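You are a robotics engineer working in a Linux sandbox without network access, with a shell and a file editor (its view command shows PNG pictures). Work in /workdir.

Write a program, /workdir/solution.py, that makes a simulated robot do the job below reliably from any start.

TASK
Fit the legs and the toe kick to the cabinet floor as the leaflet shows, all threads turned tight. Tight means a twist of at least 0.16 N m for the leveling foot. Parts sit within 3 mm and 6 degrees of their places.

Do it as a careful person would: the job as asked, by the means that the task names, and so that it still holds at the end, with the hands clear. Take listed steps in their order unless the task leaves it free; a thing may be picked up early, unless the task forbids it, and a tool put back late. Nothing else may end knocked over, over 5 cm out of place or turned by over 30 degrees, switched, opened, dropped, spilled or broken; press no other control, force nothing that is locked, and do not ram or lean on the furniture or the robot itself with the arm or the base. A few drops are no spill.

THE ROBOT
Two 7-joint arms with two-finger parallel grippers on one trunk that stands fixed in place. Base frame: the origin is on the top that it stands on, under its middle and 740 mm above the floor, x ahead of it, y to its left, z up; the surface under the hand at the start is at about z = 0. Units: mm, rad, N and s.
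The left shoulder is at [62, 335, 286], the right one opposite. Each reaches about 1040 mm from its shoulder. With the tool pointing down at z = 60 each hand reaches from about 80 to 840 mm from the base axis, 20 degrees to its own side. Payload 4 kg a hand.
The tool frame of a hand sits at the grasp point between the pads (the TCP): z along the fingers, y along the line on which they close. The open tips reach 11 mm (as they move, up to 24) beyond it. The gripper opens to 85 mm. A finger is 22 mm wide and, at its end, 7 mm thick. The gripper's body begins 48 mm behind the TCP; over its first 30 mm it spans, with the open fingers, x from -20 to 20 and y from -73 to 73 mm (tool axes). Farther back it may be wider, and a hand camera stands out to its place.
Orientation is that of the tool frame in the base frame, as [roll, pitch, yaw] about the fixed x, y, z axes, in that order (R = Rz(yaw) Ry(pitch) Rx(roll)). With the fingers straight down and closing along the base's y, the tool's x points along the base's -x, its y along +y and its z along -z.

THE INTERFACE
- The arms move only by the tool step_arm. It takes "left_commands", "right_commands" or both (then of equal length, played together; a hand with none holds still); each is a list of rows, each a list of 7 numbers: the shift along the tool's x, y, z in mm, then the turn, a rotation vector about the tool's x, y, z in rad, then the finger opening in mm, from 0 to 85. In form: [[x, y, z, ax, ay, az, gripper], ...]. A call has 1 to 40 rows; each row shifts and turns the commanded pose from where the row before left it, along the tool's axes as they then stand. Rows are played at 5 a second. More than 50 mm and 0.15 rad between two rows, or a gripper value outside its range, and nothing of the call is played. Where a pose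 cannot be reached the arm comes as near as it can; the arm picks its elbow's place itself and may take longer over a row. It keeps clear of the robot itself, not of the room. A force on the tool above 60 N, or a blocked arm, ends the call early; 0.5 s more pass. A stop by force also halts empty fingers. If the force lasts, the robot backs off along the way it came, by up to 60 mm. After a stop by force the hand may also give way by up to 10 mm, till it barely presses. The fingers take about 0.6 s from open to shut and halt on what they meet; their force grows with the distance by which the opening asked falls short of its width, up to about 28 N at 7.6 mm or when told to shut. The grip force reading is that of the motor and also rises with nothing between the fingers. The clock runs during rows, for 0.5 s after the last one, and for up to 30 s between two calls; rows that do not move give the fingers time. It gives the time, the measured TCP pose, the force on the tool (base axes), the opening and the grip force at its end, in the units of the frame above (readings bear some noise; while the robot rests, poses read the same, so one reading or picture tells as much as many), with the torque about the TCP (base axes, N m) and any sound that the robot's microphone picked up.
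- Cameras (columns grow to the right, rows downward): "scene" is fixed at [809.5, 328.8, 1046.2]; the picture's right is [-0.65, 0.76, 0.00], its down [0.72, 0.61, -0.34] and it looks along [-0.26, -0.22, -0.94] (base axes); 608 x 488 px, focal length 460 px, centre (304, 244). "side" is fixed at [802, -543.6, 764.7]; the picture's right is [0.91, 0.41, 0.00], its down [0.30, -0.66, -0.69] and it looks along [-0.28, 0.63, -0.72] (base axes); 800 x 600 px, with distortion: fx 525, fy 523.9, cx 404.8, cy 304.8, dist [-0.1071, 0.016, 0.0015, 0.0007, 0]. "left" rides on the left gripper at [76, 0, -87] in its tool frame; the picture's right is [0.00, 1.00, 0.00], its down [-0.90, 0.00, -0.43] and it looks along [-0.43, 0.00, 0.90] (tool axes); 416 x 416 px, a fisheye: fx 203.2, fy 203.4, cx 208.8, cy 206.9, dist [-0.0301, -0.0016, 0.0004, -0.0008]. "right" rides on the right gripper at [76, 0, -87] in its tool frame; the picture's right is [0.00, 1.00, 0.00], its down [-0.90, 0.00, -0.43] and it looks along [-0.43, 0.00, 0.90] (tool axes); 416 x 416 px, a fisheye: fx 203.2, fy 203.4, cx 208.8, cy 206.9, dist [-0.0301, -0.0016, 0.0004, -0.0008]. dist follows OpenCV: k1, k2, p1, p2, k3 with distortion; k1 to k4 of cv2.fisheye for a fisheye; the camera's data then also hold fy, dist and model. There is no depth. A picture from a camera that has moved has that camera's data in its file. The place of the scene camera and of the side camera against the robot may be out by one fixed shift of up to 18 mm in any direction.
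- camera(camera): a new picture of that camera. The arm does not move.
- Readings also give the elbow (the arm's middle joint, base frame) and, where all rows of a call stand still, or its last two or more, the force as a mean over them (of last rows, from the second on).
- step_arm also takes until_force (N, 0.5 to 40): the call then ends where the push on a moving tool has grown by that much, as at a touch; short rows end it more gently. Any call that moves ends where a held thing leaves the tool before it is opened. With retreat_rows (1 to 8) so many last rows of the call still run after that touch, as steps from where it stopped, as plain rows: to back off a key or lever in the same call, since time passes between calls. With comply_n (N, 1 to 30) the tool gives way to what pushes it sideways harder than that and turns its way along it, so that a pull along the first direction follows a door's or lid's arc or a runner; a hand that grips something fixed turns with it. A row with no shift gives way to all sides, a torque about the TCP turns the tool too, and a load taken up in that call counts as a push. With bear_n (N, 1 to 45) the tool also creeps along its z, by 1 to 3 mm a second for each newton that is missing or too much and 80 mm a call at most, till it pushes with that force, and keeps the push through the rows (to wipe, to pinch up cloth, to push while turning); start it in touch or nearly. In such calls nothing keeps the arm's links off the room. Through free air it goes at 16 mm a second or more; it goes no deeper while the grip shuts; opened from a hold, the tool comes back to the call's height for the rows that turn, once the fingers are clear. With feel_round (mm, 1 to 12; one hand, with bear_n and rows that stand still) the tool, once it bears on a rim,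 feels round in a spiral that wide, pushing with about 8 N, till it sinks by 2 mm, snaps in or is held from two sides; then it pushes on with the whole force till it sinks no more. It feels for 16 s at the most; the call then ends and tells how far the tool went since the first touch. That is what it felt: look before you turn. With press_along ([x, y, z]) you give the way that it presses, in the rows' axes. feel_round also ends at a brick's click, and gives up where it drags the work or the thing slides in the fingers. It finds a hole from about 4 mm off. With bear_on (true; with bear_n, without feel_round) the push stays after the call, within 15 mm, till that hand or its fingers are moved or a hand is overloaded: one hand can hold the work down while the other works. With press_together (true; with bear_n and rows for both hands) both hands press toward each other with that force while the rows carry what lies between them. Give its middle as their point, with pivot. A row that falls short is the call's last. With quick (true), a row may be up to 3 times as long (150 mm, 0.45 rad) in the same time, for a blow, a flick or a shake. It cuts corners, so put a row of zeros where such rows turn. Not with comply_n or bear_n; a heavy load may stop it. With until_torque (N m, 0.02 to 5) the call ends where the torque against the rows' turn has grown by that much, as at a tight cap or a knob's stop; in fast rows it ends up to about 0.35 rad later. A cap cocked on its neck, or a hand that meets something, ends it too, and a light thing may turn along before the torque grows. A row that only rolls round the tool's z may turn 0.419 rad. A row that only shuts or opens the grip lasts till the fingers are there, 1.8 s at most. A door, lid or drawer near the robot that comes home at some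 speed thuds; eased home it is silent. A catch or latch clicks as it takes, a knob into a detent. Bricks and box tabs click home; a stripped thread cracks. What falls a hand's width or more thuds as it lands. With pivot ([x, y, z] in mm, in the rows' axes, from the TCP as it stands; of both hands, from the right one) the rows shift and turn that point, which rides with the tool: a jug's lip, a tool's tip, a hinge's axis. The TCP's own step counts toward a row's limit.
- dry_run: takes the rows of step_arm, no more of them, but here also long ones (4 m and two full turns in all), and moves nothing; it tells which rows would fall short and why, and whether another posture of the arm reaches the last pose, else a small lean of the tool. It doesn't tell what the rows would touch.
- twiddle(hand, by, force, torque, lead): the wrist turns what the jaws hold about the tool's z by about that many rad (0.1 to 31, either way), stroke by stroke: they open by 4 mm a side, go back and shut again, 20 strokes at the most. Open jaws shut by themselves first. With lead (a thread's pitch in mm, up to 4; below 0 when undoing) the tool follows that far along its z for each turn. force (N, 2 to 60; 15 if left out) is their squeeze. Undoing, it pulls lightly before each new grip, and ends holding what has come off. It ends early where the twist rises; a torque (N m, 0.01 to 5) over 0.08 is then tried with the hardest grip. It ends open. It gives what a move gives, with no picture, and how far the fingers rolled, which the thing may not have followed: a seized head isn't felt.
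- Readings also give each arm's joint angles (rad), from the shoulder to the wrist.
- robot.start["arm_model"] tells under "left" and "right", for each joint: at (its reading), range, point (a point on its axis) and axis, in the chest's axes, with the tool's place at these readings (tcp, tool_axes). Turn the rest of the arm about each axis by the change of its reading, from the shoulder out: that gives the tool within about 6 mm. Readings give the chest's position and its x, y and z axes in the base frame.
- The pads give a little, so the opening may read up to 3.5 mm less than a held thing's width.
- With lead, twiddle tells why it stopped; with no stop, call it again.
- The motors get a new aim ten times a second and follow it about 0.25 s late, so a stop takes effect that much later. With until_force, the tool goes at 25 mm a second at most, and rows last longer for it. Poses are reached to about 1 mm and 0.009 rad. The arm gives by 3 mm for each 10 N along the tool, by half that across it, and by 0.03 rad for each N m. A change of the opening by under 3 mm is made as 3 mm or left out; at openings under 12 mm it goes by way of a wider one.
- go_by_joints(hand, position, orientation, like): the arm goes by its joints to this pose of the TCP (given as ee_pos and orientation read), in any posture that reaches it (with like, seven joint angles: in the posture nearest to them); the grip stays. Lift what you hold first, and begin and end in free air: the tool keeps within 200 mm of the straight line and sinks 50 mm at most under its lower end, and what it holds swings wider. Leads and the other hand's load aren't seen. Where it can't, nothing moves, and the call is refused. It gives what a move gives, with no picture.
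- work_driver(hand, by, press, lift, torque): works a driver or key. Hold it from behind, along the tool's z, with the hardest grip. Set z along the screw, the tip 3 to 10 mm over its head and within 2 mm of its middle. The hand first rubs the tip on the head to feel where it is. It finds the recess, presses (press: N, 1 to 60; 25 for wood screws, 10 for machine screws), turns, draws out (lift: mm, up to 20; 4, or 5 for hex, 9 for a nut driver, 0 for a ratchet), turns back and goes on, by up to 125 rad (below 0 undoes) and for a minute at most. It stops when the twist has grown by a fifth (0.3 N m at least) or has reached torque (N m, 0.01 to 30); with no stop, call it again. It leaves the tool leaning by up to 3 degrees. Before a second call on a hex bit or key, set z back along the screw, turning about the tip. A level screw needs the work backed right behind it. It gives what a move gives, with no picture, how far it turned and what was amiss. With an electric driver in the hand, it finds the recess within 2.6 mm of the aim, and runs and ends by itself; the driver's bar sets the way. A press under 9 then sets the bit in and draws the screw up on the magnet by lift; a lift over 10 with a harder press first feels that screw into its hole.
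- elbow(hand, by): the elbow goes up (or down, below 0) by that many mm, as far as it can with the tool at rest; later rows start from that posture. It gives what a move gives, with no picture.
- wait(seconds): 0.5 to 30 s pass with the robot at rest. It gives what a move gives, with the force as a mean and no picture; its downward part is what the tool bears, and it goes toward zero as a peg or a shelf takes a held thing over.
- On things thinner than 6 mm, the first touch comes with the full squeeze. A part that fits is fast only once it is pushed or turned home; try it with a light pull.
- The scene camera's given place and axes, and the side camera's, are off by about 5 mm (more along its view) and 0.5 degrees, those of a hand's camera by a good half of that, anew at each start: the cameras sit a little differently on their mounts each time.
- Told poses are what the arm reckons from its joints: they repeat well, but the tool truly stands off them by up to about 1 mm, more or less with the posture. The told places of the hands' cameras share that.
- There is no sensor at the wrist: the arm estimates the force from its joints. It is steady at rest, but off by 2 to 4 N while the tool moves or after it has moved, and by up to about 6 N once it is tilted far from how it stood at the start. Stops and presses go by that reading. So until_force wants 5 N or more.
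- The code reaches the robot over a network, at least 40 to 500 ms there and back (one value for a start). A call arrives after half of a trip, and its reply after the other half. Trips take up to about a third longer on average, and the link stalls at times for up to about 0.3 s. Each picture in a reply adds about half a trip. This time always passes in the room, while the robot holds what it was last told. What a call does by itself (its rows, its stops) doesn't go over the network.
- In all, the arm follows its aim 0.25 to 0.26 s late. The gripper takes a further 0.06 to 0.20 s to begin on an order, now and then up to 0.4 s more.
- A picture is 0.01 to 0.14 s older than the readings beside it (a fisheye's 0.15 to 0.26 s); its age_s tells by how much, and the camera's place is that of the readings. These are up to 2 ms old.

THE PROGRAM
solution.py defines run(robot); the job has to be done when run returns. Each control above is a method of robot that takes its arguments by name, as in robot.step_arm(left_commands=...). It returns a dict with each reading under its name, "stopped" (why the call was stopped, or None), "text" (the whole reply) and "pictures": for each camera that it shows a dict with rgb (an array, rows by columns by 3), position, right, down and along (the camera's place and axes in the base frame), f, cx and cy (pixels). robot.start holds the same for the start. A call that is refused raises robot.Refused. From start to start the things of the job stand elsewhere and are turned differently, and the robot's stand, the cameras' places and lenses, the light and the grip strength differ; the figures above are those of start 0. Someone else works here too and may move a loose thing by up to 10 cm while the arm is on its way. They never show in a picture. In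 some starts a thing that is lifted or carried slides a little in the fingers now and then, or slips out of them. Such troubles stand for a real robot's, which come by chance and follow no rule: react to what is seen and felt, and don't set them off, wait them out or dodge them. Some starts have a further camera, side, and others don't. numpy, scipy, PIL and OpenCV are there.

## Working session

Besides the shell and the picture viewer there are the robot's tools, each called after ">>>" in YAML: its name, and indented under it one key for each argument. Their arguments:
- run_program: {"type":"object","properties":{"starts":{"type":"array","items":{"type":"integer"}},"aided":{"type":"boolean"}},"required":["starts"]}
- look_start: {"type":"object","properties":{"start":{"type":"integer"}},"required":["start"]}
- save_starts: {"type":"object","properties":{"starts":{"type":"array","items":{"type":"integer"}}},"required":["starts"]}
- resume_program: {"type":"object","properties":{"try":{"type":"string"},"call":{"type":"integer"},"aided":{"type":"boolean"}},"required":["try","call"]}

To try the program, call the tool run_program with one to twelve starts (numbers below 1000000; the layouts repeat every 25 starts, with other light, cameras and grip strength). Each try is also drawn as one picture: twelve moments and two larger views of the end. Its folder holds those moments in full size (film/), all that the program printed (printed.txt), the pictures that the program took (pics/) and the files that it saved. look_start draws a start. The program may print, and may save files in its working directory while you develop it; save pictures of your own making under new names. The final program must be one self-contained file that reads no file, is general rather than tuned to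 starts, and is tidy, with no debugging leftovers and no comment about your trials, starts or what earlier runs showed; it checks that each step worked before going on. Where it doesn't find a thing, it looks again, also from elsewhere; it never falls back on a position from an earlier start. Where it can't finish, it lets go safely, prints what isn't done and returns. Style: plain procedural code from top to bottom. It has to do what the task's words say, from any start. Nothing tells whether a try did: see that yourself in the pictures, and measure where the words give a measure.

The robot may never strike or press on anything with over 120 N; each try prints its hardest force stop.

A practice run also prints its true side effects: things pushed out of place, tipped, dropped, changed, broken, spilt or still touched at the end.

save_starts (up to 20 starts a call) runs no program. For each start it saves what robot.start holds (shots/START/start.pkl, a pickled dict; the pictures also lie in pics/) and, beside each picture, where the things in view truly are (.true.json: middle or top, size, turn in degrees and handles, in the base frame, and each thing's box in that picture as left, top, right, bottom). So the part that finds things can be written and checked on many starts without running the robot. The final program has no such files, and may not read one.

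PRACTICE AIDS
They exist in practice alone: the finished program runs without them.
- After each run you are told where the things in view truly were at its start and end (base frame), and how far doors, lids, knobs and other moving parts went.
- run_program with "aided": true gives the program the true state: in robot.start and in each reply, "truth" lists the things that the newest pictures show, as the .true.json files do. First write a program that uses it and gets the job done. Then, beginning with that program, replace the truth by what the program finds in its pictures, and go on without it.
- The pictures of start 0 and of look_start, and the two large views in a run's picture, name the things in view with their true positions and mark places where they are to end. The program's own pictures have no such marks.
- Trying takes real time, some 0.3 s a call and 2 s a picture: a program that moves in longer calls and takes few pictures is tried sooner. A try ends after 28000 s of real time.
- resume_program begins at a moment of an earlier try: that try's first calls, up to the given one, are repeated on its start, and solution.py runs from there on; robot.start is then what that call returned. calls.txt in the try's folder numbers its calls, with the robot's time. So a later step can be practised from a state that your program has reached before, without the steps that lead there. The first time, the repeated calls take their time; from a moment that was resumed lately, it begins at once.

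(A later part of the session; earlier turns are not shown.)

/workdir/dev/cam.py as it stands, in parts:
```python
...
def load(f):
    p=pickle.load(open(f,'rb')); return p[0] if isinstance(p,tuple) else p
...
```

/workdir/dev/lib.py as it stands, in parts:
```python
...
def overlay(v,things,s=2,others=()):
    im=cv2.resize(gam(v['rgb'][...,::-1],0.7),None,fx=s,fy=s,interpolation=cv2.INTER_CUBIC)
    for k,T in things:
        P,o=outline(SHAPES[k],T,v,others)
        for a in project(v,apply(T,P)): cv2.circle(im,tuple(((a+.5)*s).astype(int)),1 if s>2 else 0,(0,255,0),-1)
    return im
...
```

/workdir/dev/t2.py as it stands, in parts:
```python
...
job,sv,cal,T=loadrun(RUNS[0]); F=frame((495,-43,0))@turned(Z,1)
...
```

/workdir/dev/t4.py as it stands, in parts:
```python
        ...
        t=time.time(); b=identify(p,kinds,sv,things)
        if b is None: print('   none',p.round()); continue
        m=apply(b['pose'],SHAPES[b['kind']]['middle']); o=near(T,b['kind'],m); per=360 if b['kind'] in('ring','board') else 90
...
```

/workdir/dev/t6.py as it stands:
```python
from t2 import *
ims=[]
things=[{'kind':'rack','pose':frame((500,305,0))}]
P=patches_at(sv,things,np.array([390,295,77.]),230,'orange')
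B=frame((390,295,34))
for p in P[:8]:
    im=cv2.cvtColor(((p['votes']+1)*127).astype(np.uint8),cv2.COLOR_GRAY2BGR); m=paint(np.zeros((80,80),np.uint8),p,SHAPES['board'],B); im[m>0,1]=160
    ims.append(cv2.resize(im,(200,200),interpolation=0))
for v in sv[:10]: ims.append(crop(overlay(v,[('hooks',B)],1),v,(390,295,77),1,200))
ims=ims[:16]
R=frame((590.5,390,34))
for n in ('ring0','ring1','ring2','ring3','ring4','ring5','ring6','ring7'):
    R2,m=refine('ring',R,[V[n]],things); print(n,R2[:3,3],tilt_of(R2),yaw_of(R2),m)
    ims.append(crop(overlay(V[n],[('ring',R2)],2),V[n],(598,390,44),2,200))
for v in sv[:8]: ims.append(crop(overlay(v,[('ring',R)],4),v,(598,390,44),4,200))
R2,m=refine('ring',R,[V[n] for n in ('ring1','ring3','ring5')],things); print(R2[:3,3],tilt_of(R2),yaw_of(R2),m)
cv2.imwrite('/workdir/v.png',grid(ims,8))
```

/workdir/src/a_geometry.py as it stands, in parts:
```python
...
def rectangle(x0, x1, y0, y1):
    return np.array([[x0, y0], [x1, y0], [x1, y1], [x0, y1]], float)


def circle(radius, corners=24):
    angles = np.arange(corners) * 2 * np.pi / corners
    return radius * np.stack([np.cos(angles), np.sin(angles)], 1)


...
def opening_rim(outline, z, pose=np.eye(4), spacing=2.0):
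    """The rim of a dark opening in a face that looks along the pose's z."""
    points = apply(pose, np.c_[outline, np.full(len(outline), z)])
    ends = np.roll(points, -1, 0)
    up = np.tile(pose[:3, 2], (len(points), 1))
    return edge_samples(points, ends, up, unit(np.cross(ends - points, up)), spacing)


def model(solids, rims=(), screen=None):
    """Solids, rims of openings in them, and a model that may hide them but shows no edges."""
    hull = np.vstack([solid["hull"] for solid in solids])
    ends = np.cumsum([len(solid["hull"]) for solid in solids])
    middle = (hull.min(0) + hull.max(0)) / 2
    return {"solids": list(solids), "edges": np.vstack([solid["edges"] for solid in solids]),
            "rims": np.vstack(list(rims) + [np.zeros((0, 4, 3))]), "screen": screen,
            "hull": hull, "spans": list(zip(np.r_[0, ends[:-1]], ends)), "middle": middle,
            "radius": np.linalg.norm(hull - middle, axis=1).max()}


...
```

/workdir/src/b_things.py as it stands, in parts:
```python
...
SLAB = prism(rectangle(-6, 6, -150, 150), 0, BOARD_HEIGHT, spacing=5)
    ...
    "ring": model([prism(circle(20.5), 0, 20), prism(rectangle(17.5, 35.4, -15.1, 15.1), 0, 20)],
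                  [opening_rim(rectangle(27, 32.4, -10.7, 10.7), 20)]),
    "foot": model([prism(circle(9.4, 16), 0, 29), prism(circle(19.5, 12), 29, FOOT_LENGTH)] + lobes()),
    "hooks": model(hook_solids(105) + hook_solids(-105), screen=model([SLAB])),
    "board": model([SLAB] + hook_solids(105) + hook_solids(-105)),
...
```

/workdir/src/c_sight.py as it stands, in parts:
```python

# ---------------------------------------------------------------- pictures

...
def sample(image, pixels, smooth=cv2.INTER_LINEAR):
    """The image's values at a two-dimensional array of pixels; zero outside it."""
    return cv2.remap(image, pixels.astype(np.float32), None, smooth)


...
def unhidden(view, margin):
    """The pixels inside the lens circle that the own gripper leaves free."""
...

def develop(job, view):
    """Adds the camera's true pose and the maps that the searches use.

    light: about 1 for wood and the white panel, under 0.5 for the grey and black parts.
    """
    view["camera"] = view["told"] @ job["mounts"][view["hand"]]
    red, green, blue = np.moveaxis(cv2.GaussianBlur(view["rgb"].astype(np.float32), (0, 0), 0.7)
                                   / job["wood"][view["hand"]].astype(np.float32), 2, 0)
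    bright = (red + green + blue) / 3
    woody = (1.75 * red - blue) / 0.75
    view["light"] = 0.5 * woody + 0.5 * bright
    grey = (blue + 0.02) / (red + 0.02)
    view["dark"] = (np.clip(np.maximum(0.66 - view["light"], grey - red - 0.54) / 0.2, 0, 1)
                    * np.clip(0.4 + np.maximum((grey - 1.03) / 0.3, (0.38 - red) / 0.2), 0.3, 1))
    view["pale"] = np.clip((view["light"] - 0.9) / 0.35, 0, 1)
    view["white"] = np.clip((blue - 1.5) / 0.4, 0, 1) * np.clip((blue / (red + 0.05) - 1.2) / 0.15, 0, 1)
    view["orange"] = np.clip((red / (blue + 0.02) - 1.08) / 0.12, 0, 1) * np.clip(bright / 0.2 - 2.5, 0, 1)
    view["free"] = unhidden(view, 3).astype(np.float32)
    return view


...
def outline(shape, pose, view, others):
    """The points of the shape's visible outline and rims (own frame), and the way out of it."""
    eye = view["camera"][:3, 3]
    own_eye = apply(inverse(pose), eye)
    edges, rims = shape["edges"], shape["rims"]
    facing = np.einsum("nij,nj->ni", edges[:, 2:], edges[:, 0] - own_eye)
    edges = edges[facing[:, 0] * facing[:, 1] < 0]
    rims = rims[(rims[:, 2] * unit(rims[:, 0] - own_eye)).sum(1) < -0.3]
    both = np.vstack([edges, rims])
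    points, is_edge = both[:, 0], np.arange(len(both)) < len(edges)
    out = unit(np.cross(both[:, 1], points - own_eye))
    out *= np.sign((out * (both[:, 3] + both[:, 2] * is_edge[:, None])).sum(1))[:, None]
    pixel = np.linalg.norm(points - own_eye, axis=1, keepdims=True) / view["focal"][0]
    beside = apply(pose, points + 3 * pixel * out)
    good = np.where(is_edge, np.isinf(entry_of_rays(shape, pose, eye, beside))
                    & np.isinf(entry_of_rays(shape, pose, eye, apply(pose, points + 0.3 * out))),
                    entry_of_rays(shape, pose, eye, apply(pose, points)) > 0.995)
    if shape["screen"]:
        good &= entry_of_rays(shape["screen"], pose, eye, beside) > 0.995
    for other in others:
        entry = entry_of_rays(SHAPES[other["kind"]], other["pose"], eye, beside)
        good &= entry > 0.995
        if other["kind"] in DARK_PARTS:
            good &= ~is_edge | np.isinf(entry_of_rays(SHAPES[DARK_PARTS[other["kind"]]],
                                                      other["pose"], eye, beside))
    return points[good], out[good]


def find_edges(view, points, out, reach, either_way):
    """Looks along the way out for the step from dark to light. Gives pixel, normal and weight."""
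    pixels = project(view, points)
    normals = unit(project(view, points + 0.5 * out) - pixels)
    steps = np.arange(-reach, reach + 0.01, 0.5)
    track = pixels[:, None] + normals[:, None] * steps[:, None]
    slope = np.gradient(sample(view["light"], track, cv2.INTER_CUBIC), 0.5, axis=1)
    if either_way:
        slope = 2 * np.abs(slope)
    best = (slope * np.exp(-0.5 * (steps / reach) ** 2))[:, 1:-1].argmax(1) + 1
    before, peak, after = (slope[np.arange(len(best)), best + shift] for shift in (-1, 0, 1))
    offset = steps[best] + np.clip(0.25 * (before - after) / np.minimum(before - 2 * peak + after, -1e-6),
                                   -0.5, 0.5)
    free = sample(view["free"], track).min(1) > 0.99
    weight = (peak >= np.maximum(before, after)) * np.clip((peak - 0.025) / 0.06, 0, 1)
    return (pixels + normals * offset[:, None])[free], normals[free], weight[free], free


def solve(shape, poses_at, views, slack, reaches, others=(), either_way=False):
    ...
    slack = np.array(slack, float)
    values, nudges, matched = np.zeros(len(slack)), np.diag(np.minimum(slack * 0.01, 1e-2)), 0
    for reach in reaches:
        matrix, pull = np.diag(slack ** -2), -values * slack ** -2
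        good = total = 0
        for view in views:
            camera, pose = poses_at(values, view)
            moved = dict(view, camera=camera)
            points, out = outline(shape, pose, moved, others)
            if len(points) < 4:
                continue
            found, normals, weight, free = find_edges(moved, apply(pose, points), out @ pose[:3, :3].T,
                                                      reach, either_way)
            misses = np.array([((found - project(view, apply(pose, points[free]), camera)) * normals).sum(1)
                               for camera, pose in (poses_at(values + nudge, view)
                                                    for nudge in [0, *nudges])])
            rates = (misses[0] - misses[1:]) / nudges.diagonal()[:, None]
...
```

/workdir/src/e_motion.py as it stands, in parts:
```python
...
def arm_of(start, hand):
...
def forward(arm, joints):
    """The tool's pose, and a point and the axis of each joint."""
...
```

View /workdir/v.png

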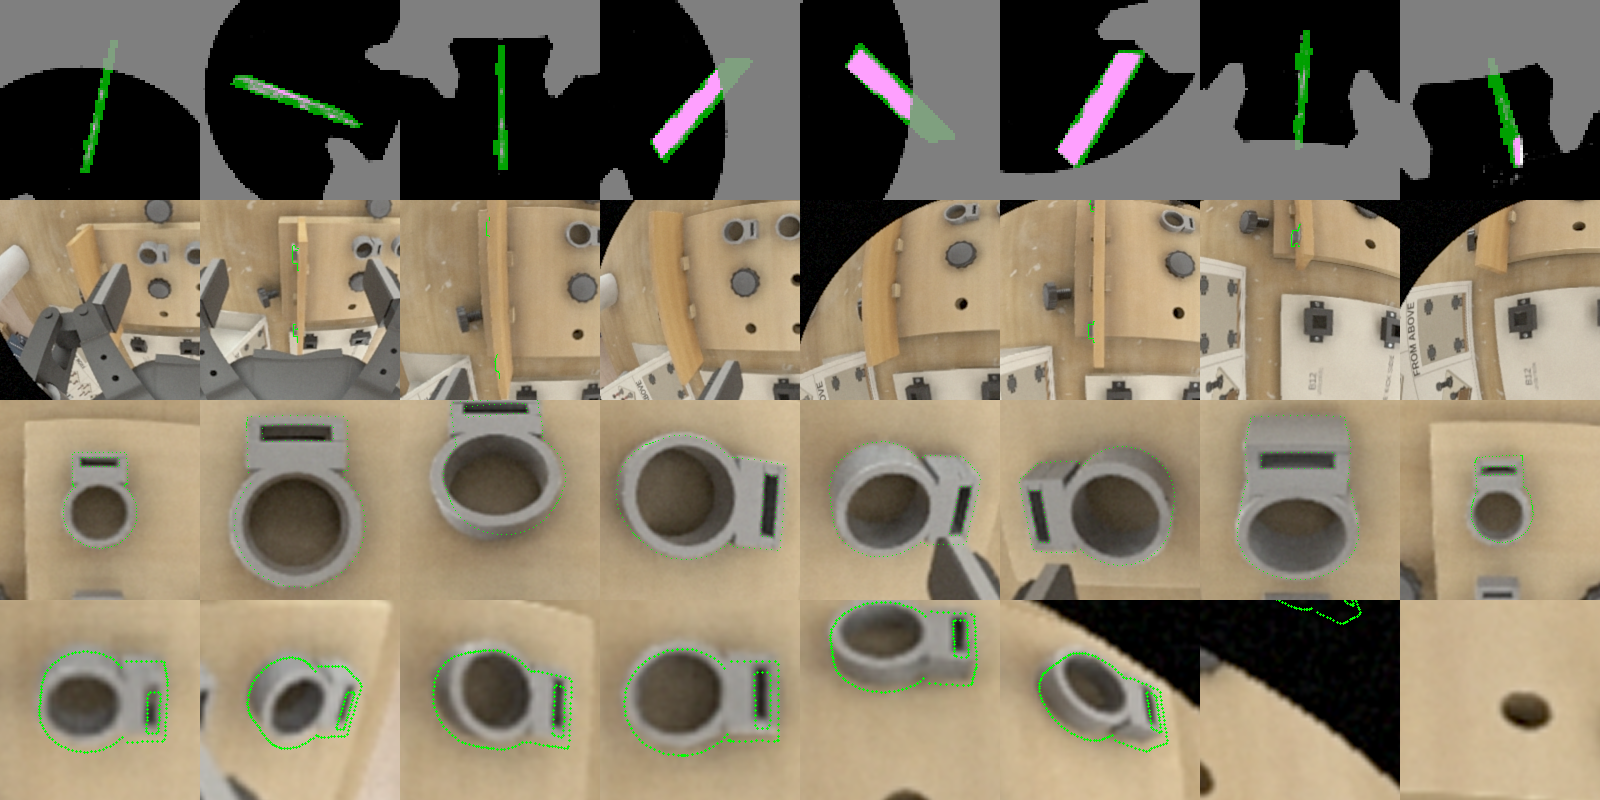

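```bash
cd /workdir; cat > dev/ed.py <<'E'
def sub(f,a,b,n=1):
    f='/workdir/src/'+f; s=open(f).read(); assert s.count(a)==n,(f,a,s.count(a)); open(f,'w').write(s.replace(a,b))
def between(f,a,b,new):
    f='/workdir/src/'+f; s=open(f).read(); assert s.count(a)==1,(f,a,s.count(a)); i=s.index(a); j=s.index(b,i+1) if b else len(s); open(f,'w').write(s[:i]+new+s[j:])
E
cd dev; python3 - <<'E'
from ed import *
between('a_geometry.py','def model(','    hull = np','''def model(solids, rims=(), screen=None, contrast="light"):
    """Solids, rims of openings in them, a model that hides them, and the map that outlines them."""
''')
sub('a_geometry.py','"screen": screen,\n','"screen": screen, "contrast": contrast,\n')
sub('b_things.py','[opening_rim(rectangle(27, 32.4, -10.7, 10.7), 20)]),','[opening_rim(rectangle(27, 32.4, -10.7, 10.7), 20), opening_rim(circle(16.6), 20)],\n                  contrast="woody"),')
sub('b_things.py','screen=model([SLAB]))','screen=model([SLAB]), contrast="woody")')
between('c_sight.py','def develop(','# -------','''def develop(job, view):
    """Adds the camera's true pose and the maps that the searches use, measured against the wood."""
    view["camera"] = view["told"] @ job["mounts"][view["hand"]]
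    red, green, blue = np.moveaxis(cv2.GaussianBlur(view["rgb"].astype(np.float32), (0, 0), 0.7)
                                   / job["wood"][view["hand"]].astype(np.float32), 2, 0)
    grey = (blue + 0.02) / (red + 0.02)
    view["bright"] = (red + green + blue) / 3
    view["woody"] = (1.75 * red - blue) / 0.75
    view["light"] = (view["woody"] + view["bright"]) / 2
    view["dark"] = (np.clip(np.maximum(0.66 - view["light"], grey - red - 0.54) / 0.2, 0, 1)
                    * np.clip(0.4 + np.maximum((grey - 1.03) / 0.3, (0.38 - red) / 0.2), 0.3, 1))
    view["pale"] = np.clip((view["light"] - 0.9) / 0.35, 0, 1)
    view["white"] = np.clip((blue - 1.5) / 0.4, 0, 1) * np.clip((grey - 1.24) / 0.15, 0, 1)
    view["orange"] = 0.35 + 0.65 * np.clip((0.93 - grey) / 0.09, 0, 1) * np.clip(red / 0.2 - 2.7, 0, 1)
    view["free"] = unhidden(view, 3).astype(np.float32)
    return view


''')
sub('c_sight.py','''(own frame), and the way out of it."""''','''(own frame), the way out of it, and
    which of the points belong to the outline."""''')
sub('c_sight.py','return points[good], out[good]','return points[good], out[good], is_edge[good]')
sub('c_sight.py','def find_edges(view, points, out, reach, either_way):','def find_edges(view, points, out, is_edge, contrast, reach, either_way):')
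sub('c_sight.py','''    slope = np.gradient(sample(view["light"], track, cv2.INTER_CUBIC), 0.5, axis=1)
''','''    slope = np.gradient(np.where(is_edge[:, None], sample(view[contrast], track, cv2.INTER_CUBIC),
                                 sample(view["bright"], track, cv2.INTER_CUBIC)), 0.5, axis=1)
''')
sub('c_sight.py','points, out = outline(','points, out, is_edge = outline(')
sub('c_sight.py','''                                                      reach, either_way)''','''                                                      is_edge, shape["contrast"], reach, either_way)''')
E
sed -i 's/P,o=outline/P,o,_=outline/' lib.py; sed -i "s/if b is None: print('   none',p.round()); continue/if b is None: continue/" t4.py; python3 t6.py; (python3 t4.py 0 1 > /tmp/a.txt &  python3 t4.py 4 5 > /tmp/b.txt; wait); cat /tmp/a.txt /tmp/b.txt | grep -v 'foot.*t [0-9] 0'
```

```text
ring0 [592.97 390.92  33.67] 5.443088120234505 -0.3392455317628297 0.84864867
ring1 [590.62 391.73  34.88] 1.523990644381781 -0.05568859315605793 0.8522443
ring2 [590.29 392.04  34.49] 0.6175727085423504 0.1427922364371957 0.88156146
ring3 [589.7  392.07  34.54] 1.0464893204105865 0.2664587903780935 0.88762116
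ring4 [590.44 390.92  33.89] 0.9687391226258931 0.18854511441500074 0.8857143
ring5 [590.66 391.85  33.75] 0.6850694388791403 0.11227738240098124 0.9209123
ring6 [590.29 391.73  34.19] 0.5063865266139072 -0.03654524193645204 0.92195123
ring7 [589.58 391.14  31.29] 1.7608837693987103 0.3702625375379124 0.89528793
[590.41 391.77  33.93] 0.4703006593486803 0.10431357725180111 0.8238431
start26 floor 0.7 q0.86 rack 2.1 q0.62 stand 1.1 q0.96 leaflet 2.2 q0.83
    board  [385 295  77] [-0.2  2.4 -2.1] t 0 0 dy 0 m 0.48 p 0.44 1.7
    board  [385 295  77] [ -0.5   3.1 -21. ] t 1 0 dy 0 m 0.35 p 0.26 1.1
    tube  [ 676 -230   45] [ 0.7 -0.8  0.6] t 0 0 dy -1 m 0.84 p 0.65 2.3
    tube  [ 649 -337   45] [ 0.9 -0.7  0.1] t 0 0 dy 0 m 0.87 p 0.65 2.1
    tube  [ 465 -365   49] [ 0.9 -0.7 -0.4] t 0 0 dy 0 m 0.87 p 0.62 2.2
    foot  [661 210  26] [0.4 1.1 0.2] t 4 4 dy -16 m 0.90 p 0.69 2.6
    tube  [ 329 -394   16] [ 0.1 -0.9 -1.4] t 91 90 dy 6 m 0.85 p 0.73 1.7
    ring  [513 390  44] [-0.4  1.6 -0.5] t 1 0 dy 0 m 0.85 p 0.65 1.6
    ring  [598 390  44] [-0.3  1.8 -0.4] t 1 0 dy 0 m 0.88 p 0.60 1.5
    foot  [320 247  18] [-6.9 -3.   0.3] t 67 62 dy -25 m 0.33 p 0.70 1.8
start28 floor 1.1 q0.88 rack 1.7 q0.60 stand 1.3 q0.88 leaflet 2.2 q0.66
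    board  [385 295  77] [ 0.1  1.7 -1.5] t 1 0 dy 0 m 0.50 p 0.50 1.5
    board  [385 295  77] [ -0.4   2.1 -20.9] t 2 0 dy 0 m 0.37 p 0.30 1.4
    tube  [ 355 -313   45] [ 0.3 -1.3  0.6] t 0 0 dy -1 m 0.80 p 0.59 2.4
    tube  [ 604 -487   45] [ 1.2 -1.1 -0. ] t 0 0 dy 1 m 0.86 p 0.58 1.8
    tube  [ 653 -328   45] [ 0.5 -0.9  1.5] t 0 0 dy 5 m 0.78 p 0.55 2.2
    tube  [ 465 -365   49] [ 0.5 -1.1  0.3] t 0 0 dy -19 m 0.81 p 0.57 2.8
    foot  [307 337  24] [-1.1  1.5 -1.2] t 89 90 dy 9 m 0.69 p 0.64 4.6
    ring  [512 390  44] [ 0.5  1.3 -0.2] t 3 0 dy 0 m 0.75 p 0.53 2.8
    ring  [597 390  44] [0.6 1.6 0.3] t 4 0 dy 0 m 0.74 p 0.54 2.7
start44 floor 1.2 q0.86 rack 1.2 q0.69 stand 0.6 q0.85 leaflet 2.3 q0.43
    board  [385 345  77] [ 1.1  1.6 -1.2] t 0 0 dy 0 m 0.47 p 0.57 1.4
    board  [385 345  77] [ 1.1  1.4 -1.3] t 1 0 dy 0 m 0.44 p 0.32 1.4
    tube  [ 252 -237   45] [ 0.1 -0.3  0.4] t 1 0 dy -2 m 0.79 p 0.54 2.4
    tube  [ 277 -333   45] [-0.3 -0.5  1.2] t 0 0 dy 1 m 0.81 p 0.51 2.3
    tube  [ 655 -233   45] [-0.  -0.1  1.2] t 0 0 dy -2 m 0.75 p 0.55 2.2
    foot  [689 380  24] [1.1 1.3 0.4] t 90 90 dy 8 m 0.92 p 0.75 2.9
    tube  [ 465 -315   49] [ 0.3 -0.5  0.3] t 0 0 dy -1 m 0.77 p 0.47 1.6
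    foot  [307 286  24] [1.2 0.8 0.1] t 91 90 dy 2 m 0.87 p 0.77 3.2
    ring  [598 440  44] [0.7 1.2 0.2] t 2 0 dy 0 m 0.90 p 0.53 1.6
    ring  [513 440  44] [ 0.6  1.2 -0.1] t 1 0 dy 0 m 0.89 p 0.54 1.7
start46 floor 0.2 q0.83 rack 0.8 q0.66 stand 1.6 q0.82 leaflet 3.7 q0.42
    board  [385 295  77] [-0.6 -0.1 -1.1] t 1 0 dy 0 m 0.46 p 0.56 1.3
    board  [385 295  77] [-0.6 -0.3 -1.1] t 1 0 dy 0 m 0.46 p 0.28 1.6
    tube  [688  31  45] [ 0.8 -0.3  1.7] t 0 0 dy -1 m 0.61 p 0.49 2.2
    tube  [ 655 -119   45] [2.4 1.  1.7] t 0 0 dy 6 m 0.66 p 0.45 2.4
    tube  [ 659 -274   45] [1.5 0.6 1.8] t 0 0 dy 3 m 0.70 p 0.43 2.5
    tube  [ 465 -365   49] [ 1.6 -0.   1.3] t 0 0 dy -15 m 0.77 p 0.42 3.1
    ring  [512 390  44] [-0.3 -0.5 -0.4] t 2 0 dy 0 m 0.78 p 0.48 2.9
    ring  [597 390  44] [-0.1 -0.3 -0.1] t 3 0 dy 0 m 0.82 p 0.46 2.7
```

```bash
cd /workdir/dev; python3 - <<'E'
from lib import *
st=pickle.load(open('/workdir/shots/0/start.pkl','rb'))
a=arm_of(st,'left'); print(a['shoulder']); p,pts,ax=forward(a,np.zeros(7)); print(pts,ax,p); print(a['range'])
E
grep -n "feel_round" -B12 -A6 e6.py | head -70; grep -n "twiddle" ../runs/0{09,10}*/calls.txt | head -5
```

```text
[ 60.07 330.09 285.9 ]
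[[  60.07  330.09  157.6 ]
 [  60.03  335.44  285.9 ]
 [  60.07  341.86  496.31]
 [  60.05  335.53  706.76]
 [  60.1   329.17  915.21]
 [  60.08  329.01 1021.1 ]
 [  60.12  328.81 1188.6 ]] [[ 0.  0. -1.]
 [ 0.  1.  0.]
 [-0.  0.  1.]
 [ 0.  1. -0.]
 [-0.  0.  1.]
 [ 0.  1. -0.]
 [ 0.  0.  1.]] [[  -1.     -0.      0.     60.13]
 [   0.     -1.      0.    328.8 ]
 [   0.      0.      1.   1330.6 ]
 [   0.      0.      0.      1.  ]]
[[-3.05  3.05]
 [-2.2   2.2 ]
 [-3.05  3.05]
 [ 0.03  2.53]
 [-3.05  3.05]
 [-2.04  2.04]
 [-3.05  3.05]]
17-def job(robot):
18-    init(robot)
19-    f=truth('cabinet floor')[0]; fy=f['yaw']-90; a=np.radians(fy); ex=np.array([np.cos(a),np.sin(a),0]); ey=np.array([-np.sin(a),np.cos(a),0]); fc=np.array(f['centre'])*[1,1,0]
20-    S=[fc+ex*x+ey*y for x,y in[(72,105),(-72,105),(72,-105),(-72,-105)]]
21-    go('left',[450,500,300],down(180))
22-    h='right'
23-    for t,s in zip(truth('leg tube'),S):
24-        pick(h,'leg tube',t,[0,0,0],35,lambda t:(t['yaw']+45)%90+135,60)
25-        go(h,s+[0,0,190],down(fy+180))
26-        go(h,s+[0,0,128],down(fy+180)); G.n+=1
27-        if G.n==1: snap(h,f'pre{G.n}')
28-        r=dz(h,32,16,until_force=6); brief(r,h,'down')
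29:        if r[h+'_ee_pos'][2]>105: brief(dz(h,0,10,bear_n=12,feel_round=3),h,'feel')
30-        brief(dz(h,0,6,bear_n=[10,20,30,40][G.n-1]),h,'push')
31-        brief(dz(h,0,4,bear_n=1),h,'unload')
32-        brief(dz(h,-8,4,until_force=8),h,'pull')
33-        brief(dz(h,15,8,until_force=20),h,'push')
34-        grip(h,60)
35-        go(h,s+[0,0,190],down(fy+180))
36-    show('leg tube')
37-    go(h,[400,-400,250],down(180))
38-    h='left'
39-    for t,s in zip(truth('toe kick ring'),[S[2],S[0]]):
40-        pick(h,'toe kick ring',t,[-7.5,0,0],16,lambda t:t['yaw']+90,62)
41-        go(h,s+[0,0,190],down(fy+180))
42-        go(h,s+[0,0,142],down(fy+180)); snap(h,f'pre{G.n}'); G.n+=1
43-        r=dz(h,20,10,until_force=6); brief(r,h,'down')
44:        if r[h+'_ee_pos'][2]>128: brief(dz(h,0,10,bear_n=10,feel_round=3),h,'feel')
45-        r=dz(h,pose(h)[0][2]-60,20,until_force=10); brief(r,h,'down')
46-        brief(dz(h,0,6,bear_n=20),h,'push')
47-        brief(dz(h,0,4,bear_n=1),h,'unload')
48-        brief(dz(h,-4,2,until_force=8),h,'pull')
49-        brief(dz(h,10,5,until_force=15),h,'push')
50-        grip(h,62)
51-        go(h,s+[0,0,190],down(fy+180))
52-    show('toe kick ring')
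53-    for t,s in zip(truth('leveling foot'),S):
54-        pick(h,'leveling foot',t,[0,0,0],31,lambda t:180,70)
55-        go(h,s+[0,0,190],down(180))
56-        go(h,s+[0,0,168],down(180)); snap(h,f'pre{G.n}'); G.n+=1
57-        r=dz(h,34,17,until_force=6); brief(r,h,'down')
58:        if r[h+'_ee_pos'][2]>157: brief(dz(h,0,10,bear_n=10,feel_round=3),h,'feel')
59-        for k in range(3):
60-            G.last=r=robot.twiddle(hand=h,by=12,force=20,torque=0.25,lead=3); brief(r,h,'twiddle'); show('leveling foot')
61-            if 'tight' in r['text'] or r['stopped']: break
62-        grip(h,70)
63-        go(h,s+[0,0,190],pose(h)[1])
64-        break
../runs/009_start13/calls.txt:98:98 255.5 s twiddle
../runs/009_start13/calls.txt:100:100 297.0 s twiddle
../runs/009_start9/calls.txt:100:100 291.8 s twiddle
../runs/009_start9/calls.txt:102:102 333.8 s twiddle
../runs/010_start13/calls.txt:98:98 255.5 s twiddle
```

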